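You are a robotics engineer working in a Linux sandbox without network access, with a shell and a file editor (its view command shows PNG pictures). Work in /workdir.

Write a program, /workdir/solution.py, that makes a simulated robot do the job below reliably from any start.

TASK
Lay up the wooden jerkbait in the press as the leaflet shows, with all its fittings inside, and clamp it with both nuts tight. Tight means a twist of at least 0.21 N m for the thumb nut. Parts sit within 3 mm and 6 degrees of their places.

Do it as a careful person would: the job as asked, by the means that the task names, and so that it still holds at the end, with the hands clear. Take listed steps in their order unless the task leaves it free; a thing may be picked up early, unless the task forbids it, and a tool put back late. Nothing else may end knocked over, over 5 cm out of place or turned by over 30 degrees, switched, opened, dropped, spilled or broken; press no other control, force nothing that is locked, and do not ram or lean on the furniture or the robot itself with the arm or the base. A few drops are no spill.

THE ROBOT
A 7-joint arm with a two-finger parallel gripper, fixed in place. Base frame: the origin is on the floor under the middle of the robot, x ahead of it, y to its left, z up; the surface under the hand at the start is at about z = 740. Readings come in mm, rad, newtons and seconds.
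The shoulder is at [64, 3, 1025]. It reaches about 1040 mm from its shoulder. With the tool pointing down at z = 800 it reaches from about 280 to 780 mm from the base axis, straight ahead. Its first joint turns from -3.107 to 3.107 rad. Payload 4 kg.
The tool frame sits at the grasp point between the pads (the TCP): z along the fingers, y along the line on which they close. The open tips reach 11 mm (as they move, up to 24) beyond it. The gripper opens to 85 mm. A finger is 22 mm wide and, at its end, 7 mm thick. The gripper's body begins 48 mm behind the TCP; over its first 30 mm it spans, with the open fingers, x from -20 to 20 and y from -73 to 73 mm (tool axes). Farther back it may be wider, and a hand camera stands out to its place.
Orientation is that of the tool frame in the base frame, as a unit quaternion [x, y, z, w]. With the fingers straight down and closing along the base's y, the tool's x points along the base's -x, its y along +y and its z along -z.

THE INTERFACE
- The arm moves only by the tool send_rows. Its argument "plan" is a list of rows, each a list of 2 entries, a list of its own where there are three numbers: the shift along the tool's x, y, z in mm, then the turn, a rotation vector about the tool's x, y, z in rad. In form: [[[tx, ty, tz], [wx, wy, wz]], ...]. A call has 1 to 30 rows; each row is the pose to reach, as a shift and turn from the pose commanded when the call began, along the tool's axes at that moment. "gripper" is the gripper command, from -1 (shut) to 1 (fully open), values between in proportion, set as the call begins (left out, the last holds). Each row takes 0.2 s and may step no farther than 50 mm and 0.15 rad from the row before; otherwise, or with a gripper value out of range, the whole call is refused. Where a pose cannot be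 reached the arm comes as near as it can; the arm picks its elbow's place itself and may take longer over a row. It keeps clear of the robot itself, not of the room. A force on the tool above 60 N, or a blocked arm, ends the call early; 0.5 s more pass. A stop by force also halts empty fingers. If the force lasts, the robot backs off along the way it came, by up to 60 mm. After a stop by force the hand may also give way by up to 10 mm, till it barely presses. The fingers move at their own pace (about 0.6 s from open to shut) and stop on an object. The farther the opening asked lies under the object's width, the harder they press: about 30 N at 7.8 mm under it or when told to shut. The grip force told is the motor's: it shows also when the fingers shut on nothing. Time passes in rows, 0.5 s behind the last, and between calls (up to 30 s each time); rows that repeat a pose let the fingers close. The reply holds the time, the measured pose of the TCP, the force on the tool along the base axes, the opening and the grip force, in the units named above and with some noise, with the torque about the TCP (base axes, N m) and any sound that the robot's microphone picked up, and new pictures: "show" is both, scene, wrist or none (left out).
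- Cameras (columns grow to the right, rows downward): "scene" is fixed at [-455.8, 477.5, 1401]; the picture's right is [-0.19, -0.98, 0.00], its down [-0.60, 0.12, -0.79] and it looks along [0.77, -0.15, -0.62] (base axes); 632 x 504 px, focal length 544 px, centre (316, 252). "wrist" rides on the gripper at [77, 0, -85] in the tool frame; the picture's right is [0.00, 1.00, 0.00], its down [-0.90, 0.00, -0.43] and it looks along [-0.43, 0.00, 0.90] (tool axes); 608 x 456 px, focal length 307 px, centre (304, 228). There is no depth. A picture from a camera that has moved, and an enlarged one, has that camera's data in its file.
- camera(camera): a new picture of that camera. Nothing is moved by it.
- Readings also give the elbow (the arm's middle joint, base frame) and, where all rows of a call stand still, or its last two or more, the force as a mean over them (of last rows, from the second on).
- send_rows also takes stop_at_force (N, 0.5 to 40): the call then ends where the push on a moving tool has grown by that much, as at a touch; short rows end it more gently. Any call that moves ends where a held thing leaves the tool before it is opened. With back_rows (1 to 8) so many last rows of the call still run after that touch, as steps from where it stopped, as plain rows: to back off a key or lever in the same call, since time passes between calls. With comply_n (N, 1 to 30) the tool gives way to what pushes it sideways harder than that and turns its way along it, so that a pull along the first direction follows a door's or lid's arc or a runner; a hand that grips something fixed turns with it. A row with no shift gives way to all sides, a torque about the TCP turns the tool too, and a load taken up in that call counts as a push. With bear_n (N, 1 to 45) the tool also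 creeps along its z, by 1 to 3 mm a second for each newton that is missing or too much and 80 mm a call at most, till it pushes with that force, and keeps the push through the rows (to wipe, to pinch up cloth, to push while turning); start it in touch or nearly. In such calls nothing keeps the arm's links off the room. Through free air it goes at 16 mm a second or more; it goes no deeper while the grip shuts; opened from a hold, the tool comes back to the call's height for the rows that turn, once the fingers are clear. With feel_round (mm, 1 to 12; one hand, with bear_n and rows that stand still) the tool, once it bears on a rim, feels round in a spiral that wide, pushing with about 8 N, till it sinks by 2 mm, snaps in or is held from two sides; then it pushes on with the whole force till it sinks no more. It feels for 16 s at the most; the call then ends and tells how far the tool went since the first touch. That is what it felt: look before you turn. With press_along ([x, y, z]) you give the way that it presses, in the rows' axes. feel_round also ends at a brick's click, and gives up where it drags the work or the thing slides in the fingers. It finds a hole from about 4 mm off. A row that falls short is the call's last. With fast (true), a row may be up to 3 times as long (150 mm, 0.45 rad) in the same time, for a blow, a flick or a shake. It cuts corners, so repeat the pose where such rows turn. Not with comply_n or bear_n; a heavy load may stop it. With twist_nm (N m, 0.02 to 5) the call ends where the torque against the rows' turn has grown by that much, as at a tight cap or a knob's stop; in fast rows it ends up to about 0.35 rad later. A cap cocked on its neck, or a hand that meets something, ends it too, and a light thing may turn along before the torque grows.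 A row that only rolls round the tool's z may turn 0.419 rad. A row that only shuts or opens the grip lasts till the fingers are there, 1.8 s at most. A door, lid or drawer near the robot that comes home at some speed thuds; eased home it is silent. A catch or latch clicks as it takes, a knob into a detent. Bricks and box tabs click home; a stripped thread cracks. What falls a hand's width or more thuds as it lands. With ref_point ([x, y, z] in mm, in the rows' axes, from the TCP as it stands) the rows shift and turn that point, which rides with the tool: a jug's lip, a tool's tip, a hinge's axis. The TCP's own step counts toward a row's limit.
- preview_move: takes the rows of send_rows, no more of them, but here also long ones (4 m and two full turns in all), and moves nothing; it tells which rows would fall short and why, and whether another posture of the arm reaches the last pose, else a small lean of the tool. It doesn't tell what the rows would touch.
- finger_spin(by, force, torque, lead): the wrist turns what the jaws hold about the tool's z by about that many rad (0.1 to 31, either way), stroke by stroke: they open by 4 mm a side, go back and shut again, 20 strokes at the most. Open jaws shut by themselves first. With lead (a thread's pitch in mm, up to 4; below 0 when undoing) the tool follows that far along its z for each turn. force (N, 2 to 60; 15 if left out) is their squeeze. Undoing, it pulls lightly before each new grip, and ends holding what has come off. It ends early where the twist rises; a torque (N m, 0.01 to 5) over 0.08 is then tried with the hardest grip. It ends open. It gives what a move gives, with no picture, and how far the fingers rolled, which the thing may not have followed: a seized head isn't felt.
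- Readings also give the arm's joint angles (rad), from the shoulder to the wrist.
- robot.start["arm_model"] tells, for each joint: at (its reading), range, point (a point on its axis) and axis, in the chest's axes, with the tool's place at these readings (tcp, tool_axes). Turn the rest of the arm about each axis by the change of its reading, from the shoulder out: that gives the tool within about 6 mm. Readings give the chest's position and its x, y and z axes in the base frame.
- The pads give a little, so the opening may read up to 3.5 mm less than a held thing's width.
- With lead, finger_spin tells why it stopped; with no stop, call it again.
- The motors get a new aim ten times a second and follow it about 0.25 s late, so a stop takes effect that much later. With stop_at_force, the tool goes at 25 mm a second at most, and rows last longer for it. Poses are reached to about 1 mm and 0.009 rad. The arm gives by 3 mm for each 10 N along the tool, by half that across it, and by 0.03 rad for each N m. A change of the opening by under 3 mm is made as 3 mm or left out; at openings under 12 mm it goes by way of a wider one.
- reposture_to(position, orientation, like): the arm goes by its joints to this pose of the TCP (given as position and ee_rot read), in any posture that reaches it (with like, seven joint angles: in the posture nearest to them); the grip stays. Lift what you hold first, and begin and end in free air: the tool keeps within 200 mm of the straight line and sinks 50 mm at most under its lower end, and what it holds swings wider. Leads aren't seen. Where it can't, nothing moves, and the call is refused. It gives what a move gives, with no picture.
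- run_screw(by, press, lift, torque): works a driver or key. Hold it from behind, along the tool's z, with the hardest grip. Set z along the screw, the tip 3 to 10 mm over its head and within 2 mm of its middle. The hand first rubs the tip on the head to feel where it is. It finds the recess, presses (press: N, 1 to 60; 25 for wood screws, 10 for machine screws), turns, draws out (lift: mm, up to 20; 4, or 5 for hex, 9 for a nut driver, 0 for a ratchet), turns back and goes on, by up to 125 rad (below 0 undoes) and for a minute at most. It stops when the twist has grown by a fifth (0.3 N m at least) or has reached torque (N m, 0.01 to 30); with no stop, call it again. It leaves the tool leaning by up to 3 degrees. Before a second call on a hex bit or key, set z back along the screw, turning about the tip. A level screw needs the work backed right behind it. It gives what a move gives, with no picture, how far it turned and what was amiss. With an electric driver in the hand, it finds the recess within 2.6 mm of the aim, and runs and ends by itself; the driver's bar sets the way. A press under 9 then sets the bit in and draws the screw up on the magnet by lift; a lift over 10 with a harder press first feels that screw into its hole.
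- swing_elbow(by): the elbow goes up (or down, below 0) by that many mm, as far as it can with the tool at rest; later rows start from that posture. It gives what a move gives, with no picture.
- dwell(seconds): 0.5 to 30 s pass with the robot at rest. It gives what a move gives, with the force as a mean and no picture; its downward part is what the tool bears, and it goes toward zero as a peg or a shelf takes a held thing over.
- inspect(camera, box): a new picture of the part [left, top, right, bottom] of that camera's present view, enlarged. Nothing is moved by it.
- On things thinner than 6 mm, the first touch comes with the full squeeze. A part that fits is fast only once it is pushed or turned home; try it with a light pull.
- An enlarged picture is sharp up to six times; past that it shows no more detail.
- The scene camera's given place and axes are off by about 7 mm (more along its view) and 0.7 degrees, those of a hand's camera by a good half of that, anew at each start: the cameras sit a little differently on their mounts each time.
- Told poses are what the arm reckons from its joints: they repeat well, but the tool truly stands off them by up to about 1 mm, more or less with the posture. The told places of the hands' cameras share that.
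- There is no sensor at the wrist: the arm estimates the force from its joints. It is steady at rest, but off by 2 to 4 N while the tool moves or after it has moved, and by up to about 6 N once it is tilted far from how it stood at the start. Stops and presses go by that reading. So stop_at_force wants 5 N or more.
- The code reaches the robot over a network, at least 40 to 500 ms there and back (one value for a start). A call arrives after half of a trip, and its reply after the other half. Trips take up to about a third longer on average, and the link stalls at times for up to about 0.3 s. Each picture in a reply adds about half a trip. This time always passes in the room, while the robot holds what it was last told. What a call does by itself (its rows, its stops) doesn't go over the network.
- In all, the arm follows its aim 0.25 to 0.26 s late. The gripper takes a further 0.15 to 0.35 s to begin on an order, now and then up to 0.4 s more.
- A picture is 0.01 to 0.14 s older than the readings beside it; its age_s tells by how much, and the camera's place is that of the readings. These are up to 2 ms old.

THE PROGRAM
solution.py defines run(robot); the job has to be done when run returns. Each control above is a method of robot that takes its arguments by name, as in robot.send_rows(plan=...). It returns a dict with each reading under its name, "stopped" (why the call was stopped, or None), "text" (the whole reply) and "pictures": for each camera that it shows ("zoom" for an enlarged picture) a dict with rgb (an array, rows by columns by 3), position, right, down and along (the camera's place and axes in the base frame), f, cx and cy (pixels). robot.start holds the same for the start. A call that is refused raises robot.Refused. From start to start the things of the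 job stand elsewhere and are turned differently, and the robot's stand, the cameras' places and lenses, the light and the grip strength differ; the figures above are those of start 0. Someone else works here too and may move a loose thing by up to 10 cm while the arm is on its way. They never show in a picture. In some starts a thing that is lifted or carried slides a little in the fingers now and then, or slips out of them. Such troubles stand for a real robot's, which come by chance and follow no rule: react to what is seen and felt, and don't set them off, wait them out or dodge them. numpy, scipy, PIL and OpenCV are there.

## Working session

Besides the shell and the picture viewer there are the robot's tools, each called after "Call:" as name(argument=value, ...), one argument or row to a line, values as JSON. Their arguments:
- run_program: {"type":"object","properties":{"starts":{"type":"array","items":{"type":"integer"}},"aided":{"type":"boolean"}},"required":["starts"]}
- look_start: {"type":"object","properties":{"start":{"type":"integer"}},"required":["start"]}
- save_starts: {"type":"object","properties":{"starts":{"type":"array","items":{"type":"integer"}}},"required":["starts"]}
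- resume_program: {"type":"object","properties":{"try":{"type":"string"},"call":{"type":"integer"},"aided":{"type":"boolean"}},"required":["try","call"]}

Start 0 reads:
clock: 0.0
position: [459.6, -12.7, 1086.3]
ee_rot: [0.0, 1.0, 0.0, -0.001]
force: [0.0, 0.0, 0.0]
moment: [0.0, 0.0, 0.0]
grip_width: 85.1
finger_force: 0.0
joint angles: [2.204, -0.777, 1.342, 1.515, 0.77, 1.772, 2.382]
elbow: [239.9, -228.2, 1329.0]
chest position: [-0.0, -0.0, 1024.7]
chest axes: [[1.0, 0.0, 0.0], [0.0, 1.0, 0.0], [0.0, 0.0, 1.0]]
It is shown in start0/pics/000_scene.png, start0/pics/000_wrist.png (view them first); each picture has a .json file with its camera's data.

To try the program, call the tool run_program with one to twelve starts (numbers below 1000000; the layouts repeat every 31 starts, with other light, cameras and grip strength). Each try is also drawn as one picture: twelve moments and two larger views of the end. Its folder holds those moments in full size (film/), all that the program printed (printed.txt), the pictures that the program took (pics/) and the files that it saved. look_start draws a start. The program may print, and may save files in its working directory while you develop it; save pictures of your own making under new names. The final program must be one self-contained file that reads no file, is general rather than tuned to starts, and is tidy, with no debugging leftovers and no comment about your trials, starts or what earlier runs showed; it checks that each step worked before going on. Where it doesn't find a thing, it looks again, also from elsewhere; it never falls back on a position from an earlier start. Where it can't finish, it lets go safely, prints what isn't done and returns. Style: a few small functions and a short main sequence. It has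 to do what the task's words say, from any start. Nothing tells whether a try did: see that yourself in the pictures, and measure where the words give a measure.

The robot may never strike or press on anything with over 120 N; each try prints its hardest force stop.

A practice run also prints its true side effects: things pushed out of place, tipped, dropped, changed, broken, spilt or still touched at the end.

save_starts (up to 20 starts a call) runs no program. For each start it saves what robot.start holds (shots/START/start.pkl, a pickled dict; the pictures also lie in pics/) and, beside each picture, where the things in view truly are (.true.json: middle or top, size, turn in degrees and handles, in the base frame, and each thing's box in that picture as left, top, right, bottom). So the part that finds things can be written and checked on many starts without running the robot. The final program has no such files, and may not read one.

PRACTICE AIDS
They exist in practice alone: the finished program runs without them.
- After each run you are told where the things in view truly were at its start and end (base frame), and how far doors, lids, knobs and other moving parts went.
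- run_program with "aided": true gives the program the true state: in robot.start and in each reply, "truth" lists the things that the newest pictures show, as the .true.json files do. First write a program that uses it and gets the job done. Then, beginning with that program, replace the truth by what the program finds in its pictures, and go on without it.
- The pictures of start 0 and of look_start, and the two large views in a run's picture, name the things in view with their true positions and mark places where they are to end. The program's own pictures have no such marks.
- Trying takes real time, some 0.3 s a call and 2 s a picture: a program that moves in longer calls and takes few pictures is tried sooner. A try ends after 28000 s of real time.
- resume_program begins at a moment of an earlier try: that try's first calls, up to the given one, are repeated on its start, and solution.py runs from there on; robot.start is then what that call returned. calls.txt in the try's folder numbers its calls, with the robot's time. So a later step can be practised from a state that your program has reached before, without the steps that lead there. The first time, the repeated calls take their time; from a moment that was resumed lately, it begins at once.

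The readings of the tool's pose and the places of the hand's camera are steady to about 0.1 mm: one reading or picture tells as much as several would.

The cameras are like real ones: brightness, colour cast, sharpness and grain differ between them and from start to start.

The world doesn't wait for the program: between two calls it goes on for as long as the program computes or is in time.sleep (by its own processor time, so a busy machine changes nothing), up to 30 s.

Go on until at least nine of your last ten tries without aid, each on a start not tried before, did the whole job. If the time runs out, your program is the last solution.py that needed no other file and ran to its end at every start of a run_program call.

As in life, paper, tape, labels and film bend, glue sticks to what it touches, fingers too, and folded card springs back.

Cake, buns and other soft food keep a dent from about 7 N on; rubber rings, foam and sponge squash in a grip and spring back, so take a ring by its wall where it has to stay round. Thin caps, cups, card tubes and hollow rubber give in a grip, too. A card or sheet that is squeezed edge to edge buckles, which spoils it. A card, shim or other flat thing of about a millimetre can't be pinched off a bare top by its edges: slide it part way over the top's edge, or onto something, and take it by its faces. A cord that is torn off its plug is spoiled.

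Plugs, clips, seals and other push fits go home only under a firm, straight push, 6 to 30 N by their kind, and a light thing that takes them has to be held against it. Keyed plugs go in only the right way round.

```bash
cd /workdir && ls -laR . | head -50 && cat start0/pics/*.json; nproc; free -g; python3 -c "import cv2, scipy, numpy; print(cv2.__version__, scipy.__version__, numpy.__version__)"
```

```text
.:
total 16
drwxr-xr-x  4 agent agent 4096 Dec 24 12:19 .
drwxr-xr-x 22 root  root  4096 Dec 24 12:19 ..
drwxr-xr-x  2 agent agent 4096 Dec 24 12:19 pics
drwxr-xr-x  3 agent agent 4096 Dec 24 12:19 start0

./pics:
total 8
drwxr-xr-x 2 agent agent 4096 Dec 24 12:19 .
drwxr-xr-x 4 agent agent 4096 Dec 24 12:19 ..

./start0:
total 12
drwxr-xr-x 3 agent agent 4096 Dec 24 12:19 .
drwxr-xr-x 4 agent agent 4096 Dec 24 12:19 ..
drwxr-xr-x 2 agent agent 4096 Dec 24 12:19 pics

./start0/pics:
total 792
drwxr-xr-x 2 agent agent   4096 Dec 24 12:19 .
drwxr-xr-x 3 agent agent   4096 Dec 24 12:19 ..
-rw-r--r-- 1 agent agent    197 Jan  1  1970 000_scene.json
-rw-r--r-- 1 agent agent 431566 Jan  1  1970 000_scene.png
-rw-r--r-- 1 agent agent    193 Jan  1  1970 000_wrist.json
-rw-r--r-- 1 agent agent 359929 Jan  1  1970 000_wrist.png
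{"position": [-455.8, 477.5, 1401.0], "right": [-0.1946, -0.9809, 0.0], "down": [-0.6043, 0.1199, -0.7877], "along": [0.7726, -0.1533, -0.6161], "f": 544.2, "cx": 316.0, "cy": 252.0, "age_s": 0.04}{"position": [382.4, -13.4, 1171.6], "right": [-0.0019, 1.0, 0.0005], "down": [0.9031, 0.0016, 0.4295], "along": [0.4295, 0.0013, -0.9031], "f": 306.6, "cx": 304.0, "cy": 228.0, "age_s": 0.039}2
               total        used        free      shared  buff/cache   available
Mem:               3           0           3           0           0           3
Swap:              0           0           0
4.12.0 1.16.1 2.3.5
```

View /workdir/start0/pics/000_scene.png

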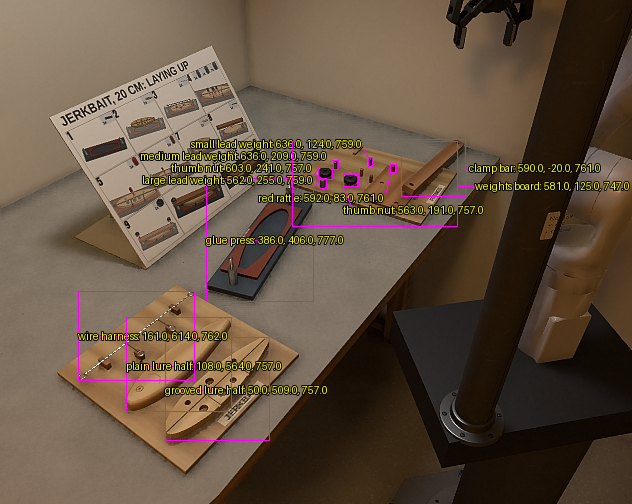

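View /workdir/start0/pics/000_wrist.png

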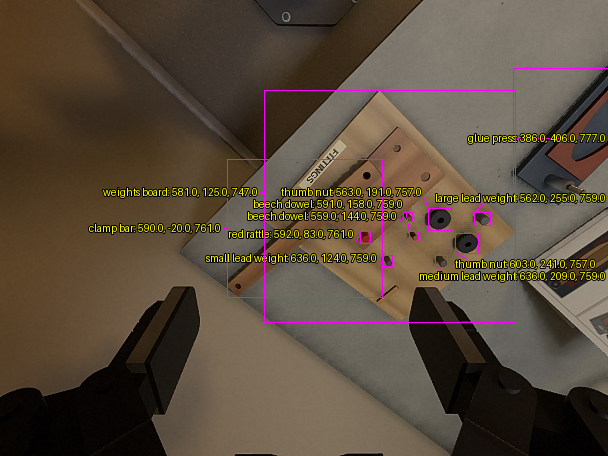

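Call:
save_starts(
  starts=[0,1,2,3,4,5,6,7,8,9,10,11,12,13,14,15,16,17,18,19],
)

```text
shots/0: start.pkl, pics/000_scene.true.json, pics/000_wrist.true.json
shots/1: start.pkl, pics/000_scene.true.json, pics/000_wrist.true.json
shots/2: start.pkl, pics/000_scene.true.json, pics/000_wrist.true.json
shots/3: start.pkl, pics/000_scene.true.json, pics/000_wrist.true.json
shots/4: start.pkl, pics/000_scene.true.json, pics/000_wrist.true.json
shots/5: start.pkl, pics/000_scene.true.json, pics/000_wrist.true.json
shots/6: start.pkl, pics/000_scene.true.json, pics/000_wrist.true.json
shots/7: start.pkl, pics/000_scene.true.json, pics/000_wrist.true.json
shots/8: start.pkl, pics/000_scene.true.json, pics/000_wrist.true.json
shots/9: start.pkl, pics/000_scene.true.json, pics/000_wrist.true.json
shots/10: start.pkl, pics/000_scene.true.json, pics/000_wrist.true.json
shots/11: start.pkl, pics/000_scene.true.json, pics/000_wrist.true.json
shots/12: start.pkl, pics/000_scene.true.json, pics/000_wrist.true.json
shots/13: start.pkl, pics/000_scene.true.json, pics/000_wrist.true.json
shots/14: start.pkl, pics/000_scene.true.json, pics/000_wrist.true.json
shots/15: start.pkl, pics/000_scene.true.json, pics/000_wrist.true.json
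shots/16: start.pkl, pics/000_scene.true.json, pics/000_wrist.true.json
shots/17: start.pkl, pics/000_scene.true.json, pics/000_wrist.true.json
shots/18: start.pkl, pics/000_scene.true.json, pics/000_wrist.true.json
shots/19: start.pkl, pics/000_scene.true.json, pics/000_wrist.true.json
```

Call:
look_start(
  start=1,
)

```text
clock: 0.0
position: [434.3, 14.4, 1066.5]
ee_rot: [0.001, 1.0, -0.001, 0.0]
force: [0.0, 0.0, 0.0]
moment: [0.0, 0.0, 0.0]
grip_width: 85.1
finger_force: 0.0
joint angles: [2.171, -0.696, 1.379, 1.646, 0.684, 1.635, 2.344]
elbow: [218.9, -212.8, 1352.1]
chest position: [-0.1, 0.0, 1024.7]
chest axes: [[1.0, 0.0, 0.0], [0.0, 1.0, 0.0], [0.0, 0.0, 1.0]]
pictures: runs/002_start1/pics/000_scene.png, runs/002_start1/pics/000_wrist.png
```

```bash
cd /workdir && ls -R shots/0 && cat shots/0/pics/000_scene.true.json; echo; cat shots/0/pics/000_wrist.true.json; echo; python3 -c "
import pickle
d=pickle.load(open('shots/0/start.pkl','rb'))
for k,v in d.items():
    if k=='pictures':
        for c,p in v.items(): print(c,{a:(b.shape if a=='rgb' else b) for a,b in p.items()})
    else: print(k,v)
"
```

```text
shots/0:
pics
start.pkl

shots/0/pics:
000_scene.json
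000_scene.png
000_scene.true.json
000_wrist.json
000_wrist.png
000_wrist.true.json
{"time_s": 0.0, "things": [{"name": "glue press", "centre": [386.0, 406.0, 777.0], "size": [310.0, 90.0, 73.0], "yaw": 150.0, "tilt": 0, "foot_top_z": [740.0, 813.0], "box": [206, 178, 313, 301]}, {"name": "grooved lure half", "centre": [50.0, 509.0, 757.0], "size": [200.0, 54.0, 17.0], "yaw": -47.0, "tilt": 0, "foot_top_z": [749.0, 766.0], "box": [165, 337, 269, 440]}, {"name": "wire harness", "centre": [161.0, 614.0, 762.0], "size": [227.0, 46.0, 2.0], "yaw": -47.0, "tilt": 0, "foot_top_z": [761.0, 763.0], "box": [78, 291, 194, 380]}, {"name": "large lead weight", "centre": [562.0, 255.0, 759.0], "size": [14.0, 14.0, 20.0], "yaw": 42.0, "tilt": 0, "foot_top_z": [749.0, 769.0], "box": [319, 178, 326, 188]}, {"name": "medium lead weight", "centre": [636.0, 209.0, 759.0], "size": [12.0, 12.0, 20.0], "yaw": -156.0, "tilt": 0, "foot_top_z": [749.0, 769.0], "box": [333, 160, 338, 169]}, {"name": "small lead weight", "centre": [636.0, 124.0, 759.0], "size": [9.0, 9.0, 20.0], "yaw": -41.0, "tilt": 0, "foot_top_z": [749.0, 769.0], "box": [368, 157, 372, 166]}, {"name": "red rattle", "centre": [592.0, 83.0, 761.0], "size": [12.0, 12.0, 20.0], "yaw": -40.0, "tilt": 0, "foot_top_z": [751.0, 771.0], "box": [390, 164, 396, 172]}, {"name": "beech dowel", "centre": [559.0, 144.0, 759.0], "size": [8.0, 8.0, 20.0], "yaw": 92.0, "tilt": 0, "foot_top_z": [749.0, 769.0]}, {"name": "beech dowel", "centre": [591.0, 158.0, 759.0], "size": [8.0, 8.0, 20.0], "yaw": -142.0, "tilt": 0, "foot_top_z": [749.0, 769.0]}, {"name": "plain lure half", "centre": [108.0, 564.0, 757.0], "size": [200.0, 54.0, 17.0], "yaw": -47.0, "tilt": 0, "foot_top_z": [749.0, 766.0], "box": [126, 317, 231, 411]}, {"name": "clamp bar", "centre":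 [590.0, -20.0, 761.0], "size": [300.0, 28.0, 16.0], "yaw": 135.0, "tilt": 13, "foot_top_z": [741.0, 781.0], "box": [401, 139, 465, 196]}, {"name": "thumb nut", "centre": [563.0, 191.0, 757.0], "size": [30.0, 30.0, 17.0], "yaw": -19.0, "tilt": 0, "foot_top_z": [749.0, 766.0], "box": [343, 174, 358, 186]}, {"name": "thumb nut", "centre": [603.0, 241.0, 757.0], "size": [30.0, 30.0, 17.0], "yaw": 117.0, "tilt": 0, "foot_top_z": [749.0, 766.0], "box": [318, 167, 332, 179]}, {"name": "weights board", "centre": [581.0, 125.0, 747.0], "size": [240.0, 310.0, 15.0], "yaw": -40.0, "tilt": 0, "foot_top_z": [740.0, 755.0], "box": [292, 141, 457, 226]}]}
{"time_s": 0.0, "things": [{"name": "glue press", "centre": [386.0, 406.0, 777.0], "size": [310.0, 90.0, 73.0], "yaw": 150.0, "tilt": 0, "foot_top_z": [740.0, 813.0], "box": [513, 68, 608, 205]}, {"name": "grooved lure half", "centre": [50.0, 509.0, 757.0], "size": [200.0, 54.0, 17.0], "yaw": -47.0, "tilt": 0, "foot_top_z": [749.0, 766.0]}, {"name": "wire harness", "centre": [161.0, 614.0, 762.0], "size": [227.0, 46.0, 2.0], "yaw": -47.0, "tilt": 0, "foot_top_z": [761.0, 763.0]}, {"name": "large lead weight", "centre": [562.0, 255.0, 759.0], "size": [14.0, 14.0, 20.0], "yaw": 42.0, "tilt": 0, "foot_top_z": [749.0, 769.0], "box": [474, 212, 490, 225]}, {"name": "medium lead weight", "centre": [636.0, 209.0, 759.0], "size": [12.0, 12.0, 20.0], "yaw": -156.0, "tilt": 0, "foot_top_z": [749.0, 769.0], "box": [435, 255, 447, 267]}, {"name": "small lead weight", "centre": [636.0, 124.0, 759.0], "size": [9.0, 9.0, 20.0], "yaw": -41.0, "tilt": 0, "foot_top_z": [749.0, 769.0], "box": [383, 255, 392, 266]}, {"name": "red rattle", "centre": [592.0, 83.0, 761.0], "size": [12.0, 12.0, 20.0], "yaw": -40.0, "tilt": 0, "foot_top_z": [751.0, 771.0], "box":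 [360, 231, 370, 243]}, {"name": "beech dowel", "centre": [559.0, 144.0, 759.0], "size": [8.0, 8.0, 20.0], "yaw": 92.0, "tilt": 0, "foot_top_z": [749.0, 769.0], "box": [403, 212, 412, 221]}, {"name": "beech dowel", "centre": [591.0, 158.0, 759.0], "size": [8.0, 8.0, 20.0], "yaw": -142.0, "tilt": 0, "foot_top_z": [749.0, 769.0], "box": [409, 231, 418, 241]}, {"name": "plain lure half", "centre": [108.0, 564.0, 757.0], "size": [200.0, 54.0, 17.0], "yaw": -47.0, "tilt": 0, "foot_top_z": [749.0, 766.0]}, {"name": "clamp bar", "centre": [590.0, -20.0, 761.0], "size": [300.0, 28.0, 16.0], "yaw": 135.0, "tilt": 13, "foot_top_z": [741.0, 781.0], "box": [227, 159, 382, 297]}, {"name": "thumb nut", "centre": [563.0, 191.0, 757.0], "size": [30.0, 30.0, 17.0], "yaw": -19.0, "tilt": 0, "foot_top_z": [749.0, 766.0], "box": [428, 208, 451, 230]}, {"name": "thumb nut", "centre": [603.0, 241.0, 757.0], "size": [30.0, 30.0, 17.0], "yaw": 117.0, "tilt": 0, "foot_top_z": [749.0, 766.0], "box": [455, 233, 478, 253]}, {"name": "weights board", "centre": [581.0, 125.0, 747.0], "size": [240.0, 310.0, 15.0], "yaw": -40.0, "tilt": 0, "foot_top_z": [740.0, 755.0], "box": [264, 90, 515, 322]}]}
stopped None
text clock: 0.0
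position: [459.6, -12.7, 1086.3]
ee_rot: [0.0, 1.0, 0.0, -0.001]
force: [0.0, 0.0, 0.0]
moment: [0.0, 0.0, 0.0]
grip_width: 85.1
finger_force: 0.0
joint angles: [2.204, -0.777, 1.342, 1.515, 0.77, 1.772, 2.382]
elbow: [239.9, -228.2, 1329.0]
chest position: [-0.0, -0.0, 1024.7]
chest axes: [[1.0, 0.0, 0.0], [0.0, 1.0, 0.0], [0.0, 0.0, 1.0]]
clock 0.0
position [459.6, -12.7, 1086.3]
ee_rot [0.0, 1.0, 0.0, -0.001]
force [0.0, 0.0, 0.0]
moment [0.0, 0.0, 0.0]
grip_width 85.1
finger_force 0.0
joint angles [2.204, -0.777, 1.342, 1.515, 0.77, 1.772, 2.382]
elbow [239.9, -228.2, 1329.0]
chest position [-0.0, -0.0, 1024.7]
chest axes [[1.0, 0.0, 0.0], [0.0, 1.0, 0.0], [0.0, 0.0, 1.0]]
scene {'position': array([-455.8,  477.5, 1401. ]), 'right': array([-0.1946, -0.9809,  0.    ]), 'down': array([-0.6043,  0.1199, -0.7877]), 'along': array([ 0.7726, -0.1533, -0.6161]), 'f': 544.2, 'cx': 316.0, 'cy': 252.0, 'age_s': 0.04, 'rgb': (504, 632, 3)}
wrist {'position': array([ 382.4,  -13.4, 1171.6]), 'right': array([-1.9e-03,  1.0e+00,  5.0e-04]), 'down': array([0.9031, 0.0016, 0.4295]), 'along': array([ 0.4295,  0.0013, -0.9031]), 'f': 306.6, 'cx': 304.0, 'cy': 228.0, 'age_s': 0.039, 'rgb': (456, 608, 3)}
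arm_model {'at': [2.20487, -0.77702, 1.34216, 1.51529, 0.76952, 1.77081, 2.38237], 'range': [[-3.05433, 3.05433], [-2.19911, 2.19911], [-3.05433, 3.05433], [0.03491, 2.53073], [-3.05433, 3.05433], [-2.04204, 2.04204], [-3.05433, 3.05433]], 'point': [[60.0, 0.0, -128.4], [64.3, 3.2, 0.0], [156.9, -111.9, 150.0], [240.5, -228.0, 304.4], [384.8, -84.6, 350.0], [460.0, -13.0, 371.0], [459.7, -12.8, 203.6]], 'axis': [[0.0, 0.0, 1.0], [-0.8056, -0.5925, 0.0], [-0.4154, 0.5648, -0.7131], [-0.594, 0.4253, 0.6829], [-0.7109, -0.6748, -0.1981], [-0.6886, 0.7251, 0.0011], [0.0011, -0.0005, 1.0]], 'slides': [False, False, False, False, False, False, False], 'tcp': [459.5, -12.7, 61.5], 'tool_axes': [[-1.0, -0.0004, 0.0011], [-0.0004, 1.0, 0.0005], [-0.0011, 0.0005, -1.0]]}
```

Call:
save_starts(
  starts=[20,21,22,23,24,25,26,27,28,29,30],
)

```text
shots/20: start.pkl, pics/000_scene.true.json, pics/000_wrist.true.json
shots/21: start.pkl, pics/000_scene.true.json, pics/000_wrist.true.json
shots/22: start.pkl, pics/000_scene.true.json, pics/000_wrist.true.json
shots/23: start.pkl, pics/000_scene.true.json, pics/000_wrist.true.json
shots/24: start.pkl, pics/000_scene.true.json, pics/000_wrist.true.json
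shots/25: start.pkl, pics/000_scene.true.json, pics/000_wrist.true.json
shots/26: start.pkl, pics/000_scene.true.json, pics/000_wrist.true.json
shots/27: start.pkl, pics/000_scene.true.json, pics/000_wrist.true.json
shots/28: start.pkl, pics/000_scene.true.json, pics/000_wrist.true.json
shots/29: start.pkl, pics/000_scene.true.json, pics/000_wrist.true.json
shots/30: start.pkl, pics/000_scene.true.json, pics/000_wrist.true.json
```

View /workdir/runs/002_start1/pics/000_scene.png

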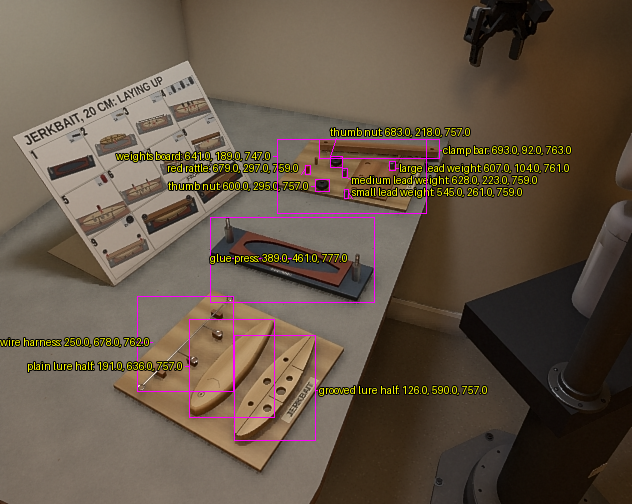

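```bash
cd /workdir && mkdir -p dev && cat > dev/mont.py <<'E'
import pickle, numpy as np, cv2, json
for cam in ['scene','wrist']:
  for part in range(2):
    ims=[]
    for s in range(part*16,min(31,part*16+16)):
        d=pickle.load(open(f'shots/{s}/start.pkl','rb'))
        im=cv2.resize(d['pictures'][cam]['rgb'][...,::-1],(474,378),interpolation=cv2.INTER_AREA).copy()
        cv2.putText(im,str(s),(5,25),0,0.8,(0,255,255),2)
        ims.append(im)
    while len(ims)<16: ims.append(ims[0]*0)
    cv2.imwrite(f'dev/m_{cam}{part}.png',np.vstack([np.hstack(ims[i*4:i*4+4]) for i in range(4)]))
for s in range(31):
    t=json.load(open(f'shots/{s}/pics/000_scene.true.json'))['things']
    d=pickle.load(open(f'shots/{s}/start.pkl','rb'))
    print(s,d['position'],np.round(d['pictures']['scene']['position']),d['pictures']['scene']['f'],d['pictures']['wrist']['f'],len(t))
    for x in t:
        if x['name'] in ('glue press','grooved lure half','clamp bar','weights board','wire harness','plain lure half'):
            print('   ',x['name'],x['centre'],x['size'],x['yaw'],x['tilt'],x['foot_top_z'])
E
python3 dev/mont.py > dev/layout.txt; head -80 dev/layout.txt
```

```text
0 [459.6, -12.7, 1086.3] [-456.  478. 1401.] 544.2 306.6 14
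    glue press [386.0, 406.0, 777.0] [310.0, 90.0, 73.0] 150.0 0 [740.0, 813.0]
    grooved lure half [50.0, 509.0, 757.0] [200.0, 54.0, 17.0] -47.0 0 [749.0, 766.0]
    wire harness [161.0, 614.0, 762.0] [227.0, 46.0, 2.0] -47.0 0 [761.0, 763.0]
    plain lure half [108.0, 564.0, 757.0] [200.0, 54.0, 17.0] -47.0 0 [749.0, 766.0]
    clamp bar [590.0, -20.0, 761.0] [300.0, 28.0, 16.0] 135.0 13 [741.0, 781.0]
    weights board [581.0, 125.0, 747.0] [240.0, 310.0, 15.0] -40.0 0 [740.0, 755.0]
1 [434.3, 14.4, 1066.5] [-325.  742. 1401.] 523.1 306.6 13
    glue press [389.0, 461.0, 777.0] [310.0, 90.0, 73.0] -139.0 0 [740.0, 813.0]
    grooved lure half [126.0, 590.0, 757.0] [200.0, 54.0, 17.0] -54.0 0 [749.0, 766.0]
    wire harness [250.0, 678.0, 762.0] [227.0, 46.0, 2.0] -54.0 0 [761.0, 763.0]
    plain lure half [191.0, 636.0, 757.0] [200.0, 54.0, 17.0] -54.0 0 [749.0, 766.0]
    clamp bar [693.0, 92.0, 763.0] [300.0, 28.0, 16.0] -122.0 0 [755.0, 771.0]
    weights board [641.0, 189.0, 747.0] [240.0, 310.0, 15.0] -44.0 0 [740.0, 755.0]
2 [238.8, 416.5, 1014.8] [ 426. -309. 1650.] 518.8 306.6 15
    glue press [330.0, 357.0, 777.0] [310.0, 90.0, 73.0] 29.0 0 [740.0, 813.0]
    grooved lure half [78.0, 528.0, 757.0] [200.0, 54.0, 17.0] -51.0 0 [749.0, 766.0]
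    wire harness [197.0, 623.0, 762.0] [227.0, 46.0, 2.0] -51.0 0 [761.0, 763.0]
    plain lure half [141.0, 578.0, 757.0] [200.0, 54.0, 17.0] -51.0 0 [749.0, 766.0]
    clamp bar [644.0, -30.0, 763.0] [300.0, 28.0, 16.0] 42.0 0 [755.0, 771.0]
3 [27.2, 454.5, 1009.3] [ 274. -132. 1712.] 581.4 306.6 14
    glue press [389.0, 526.0, 777.0] [310.0, 90.0, 73.0] -62.0 0 [740.0, 813.0]
    grooved lure half [-25.0, 664.0, 757.0] [200.0, 54.0, 17.0] -44.0 0 [749.0, 766.0]
    wire harness [117.0, 747.0, 762.0] [227.0, 46.0, 2.0] -43.0 0 [761.0, 763.0]
    plain lure half [67.0, 694.0, 757.0] [200.0, 54.0, 17.0] -43.0 0 [749.0, 766.0]
    clamp bar [623.0, 185.0, 763.0] [300.0, 28.0, 16.0] 50.0 0 [755.0, 771.0]
4 [223.4, 402.3, 1032.0] [-404.  425. 1468.] 528.0 306.6 13
    glue press [339.0, 594.0, 777.0] [310.0, 90.0, 73.0] -113.0 0 [740.0, 813.0]
    grooved lure half [90.0, 709.0, 757.0] [200.0, 54.0, 17.0] -41.0 0 [749.0, 766.0]
    wire harness [190.0, 824.0, 762.0] [227.0, 46.0, 2.0] -41.0 0 [761.0, 763.0]
    plain lure half [143.0, 769.0, 757.0] [200.0, 54.0, 17.0] -41.0 0 [749.0, 766.0]
    clamp bar [672.0, 228.0, 763.0] [300.0, 28.0, 16.0] 45.0 0 [755.0, 771.0]
5 [528.3, -124.0, 1022.6] [ 320.  167. 1800.] 655.1 306.6 14
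    glue press [475.0, 323.0, 777.0] [310.0, 90.0, 73.0] -124.0 0 [740.0, 813.0]
    grooved lure half [193.0, 453.0, 757.0] [200.0, 54.0, 17.0] -59.0 0 [749.0, 766.0]
    wire harness [325.0, 531.0, 762.0] [227.0, 46.0, 2.0] -59.0 0 [761.0, 763.0]
    plain lure half [262.0, 494.0, 757.0] [200.0, 54.0, 17.0] -59.0 0 [749.0, 766.0]
    clamp bar [712.0, 36.0, 763.0] [300.0, 28.0, 16.0] 44.0 0 [755.0, 771.0]
    weights board [650.0, 101.0, 747.0] [240.0, 310.0, 15.0] -46.0 0 [740.0, 755.0]
6 [331.1, 318.9, 1036.4] [-270.  637. 1591.] 558.5 306.6 14
    glue press [369.0, 416.0, 777.0] [310.0, 90.0, 73.0] -5.0 0 [740.0, 813.0]
    grooved lure half [56.0, 601.0, 757.0] [200.0, 54.0, 17.0] -47.0 0 [749.0, 766.0]
    wire harness [168.0, 705.0, 762.0] [227.0, 46.0, 2.0] -47.0 0 [761.0, 763.0]
    plain lure half [115.0, 655.0, 757.0] [200.0, 54.0, 17.0] -47.0 0 [749.0, 766.0]
    clamp bar [633.0, 114.0, 763.0] [300.0, 28.0, 16.0] 43.0 0 [755.0, 771.0]
    weights board [572.0, 180.0, 747.0] [240.0, 310.0, 15.0] -47.0 0 [740.0, 755.0]
7 [204.1, 412.0, 1082.7] [-460.  432. 1418.] 543.3 306.6 14
    glue press [346.0, 482.0, 777.0] [310.0, 90.0, 73.0] 44.0 0 [740.0, 813.0]
    grooved lure half [111.0, 635.0, 757.0] [200.0, 54.0, 17.0] -42.0 0 [749.0, 766.0]
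    wire harness [212.0, 749.0, 762.0] [227.0, 46.0, 2.0] -42.0 0 [761.0, 763.0]
    plain lure half [164.0, 695.0, 757.0] [200.0, 54.0, 17.0] -42.0 0 [749.0, 766.0]
    clamp bar [742.0, 206.0, 762.0] [300.0, 28.0, 16.0] -139.0 2 [749.0, 776.0]
8 [448.6, 307.1, 1043.7] [-174.  703. 1649.] 557.8 306.6 15
    glue press [367.0, 458.0, 777.0] [310.0, 90.0, 73.0] -112.0 0 [740.0, 813.0]
    grooved lure half [141.0, 576.0, 757.0] [200.0, 54.0, 17.0] -41.0 0 [749.0, 766.0]
    wire harness [242.0, 690.0, 762.0] [227.0, 46.0, 2.0] -41.0 0 [761.0, 763.0]
    plain lure half [194.0, 636.0, 757.0] [200.0, 54.0, 17.0] -41.0 0 [749.0, 766.0]
    clamp bar [756.0, 161.0, 763.0] [300.0, 28.0, 16.0] 53.0 0 [755.0, 771.0]
    weights board [656.0, 184.0, 747.0] [240.0, 310.0, 15.0] -35.0 0 [740.0, 755.0]
9 [284.9, 360.5, 1016.9] [-402.  540. 1450.] 641.0 306.6 14
    glue press [412.0, 478.0, 777.0] [310.0, 90.0, 73.0] 21.0 0 [740.0, 813.0]
    grooved lure half [150.0, 645.0, 757.0] [200.0, 54.0, 17.0] -30.0 0 [749.0, 766.0]
    wire harness [226.0, 778.0, 762.0] [227.0, 46.0, 2.0] -30.0 0 [761.0, 763.0]
    plain lure half [190.0, 715.0, 757.0] [200.0, 54.0, 17.0] -30.0 0 [749.0, 766.0]
    clamp bar [697.0, 219.0, 763.0] [300.0, 28.0, 16.0] 42.0 0 [755.0, 771.0]
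    weights board [637.0, 286.0, 747.0] [240.0, 310.0, 15.0] -48.0 0 [740.0, 755.0]
10 [439.3, 319.4, 1053.4] [-426.  479. 1476.] 516.4 306.6 14
    glue press [340.0, 374.0, 777.0] [310.0, 90.0, 73.0] 171.0 0 [740.0, 813.0]
    grooved lure half [47.0, 537.0, 757.0] [200.0, 54.0, 17.0] -54.0 0 [749.0, 766.0]
    wire harness [170.0, 627.0, 762.0] [227.0, 46.0, 2.0] -54.0 0 [761.0, 763.0]
    plain lure half [111.0, 584.0, 757.0] [200.0, 54.0, 17.0] -54.0 0 [749.0, 766.0]
    clamp bar [638.0, 38.0, 759.0] [300.0, 28.0, 16.0] -38.0 4 [740.0, 778.0]
    weights board [577.0, 134.0, 747.0] [240.0, 310.0, 15.0] -45.0 0 [740.0, 755.0]
11 [242.0, 390.9, 1063.4] [ 262. -209. 1769.] 670.0 306.6 14
    glue press [334.0, 407.0, 777.0] [310.0, 90.0, 73.0] -26.0 0 [740.0, 813.0]
    grooved lure half [-45.0, 607.0, 757.0] [200.0, 54.0, 17.0] 155.0 0 [749.0, 766.0]
    wire harness [108.0, 708.0, 762.0] [227.0, 46.0, 2.0] -29.0 0 [761.0, 763.0]
    plain lure half [72.0, 645.0, 757.0] [200.0, 54.0, 17.0] -29.0 0 [749.0, 766.0]
    clamp bar [551.0, 51.0, 763.0] [300.0, 28.0, 16.0] -43.0 0 [755.0, 771.0]
12 [415.9, 196.8, 1052.3] [-455.  333. 1271.] 675.4 306.6 14
```

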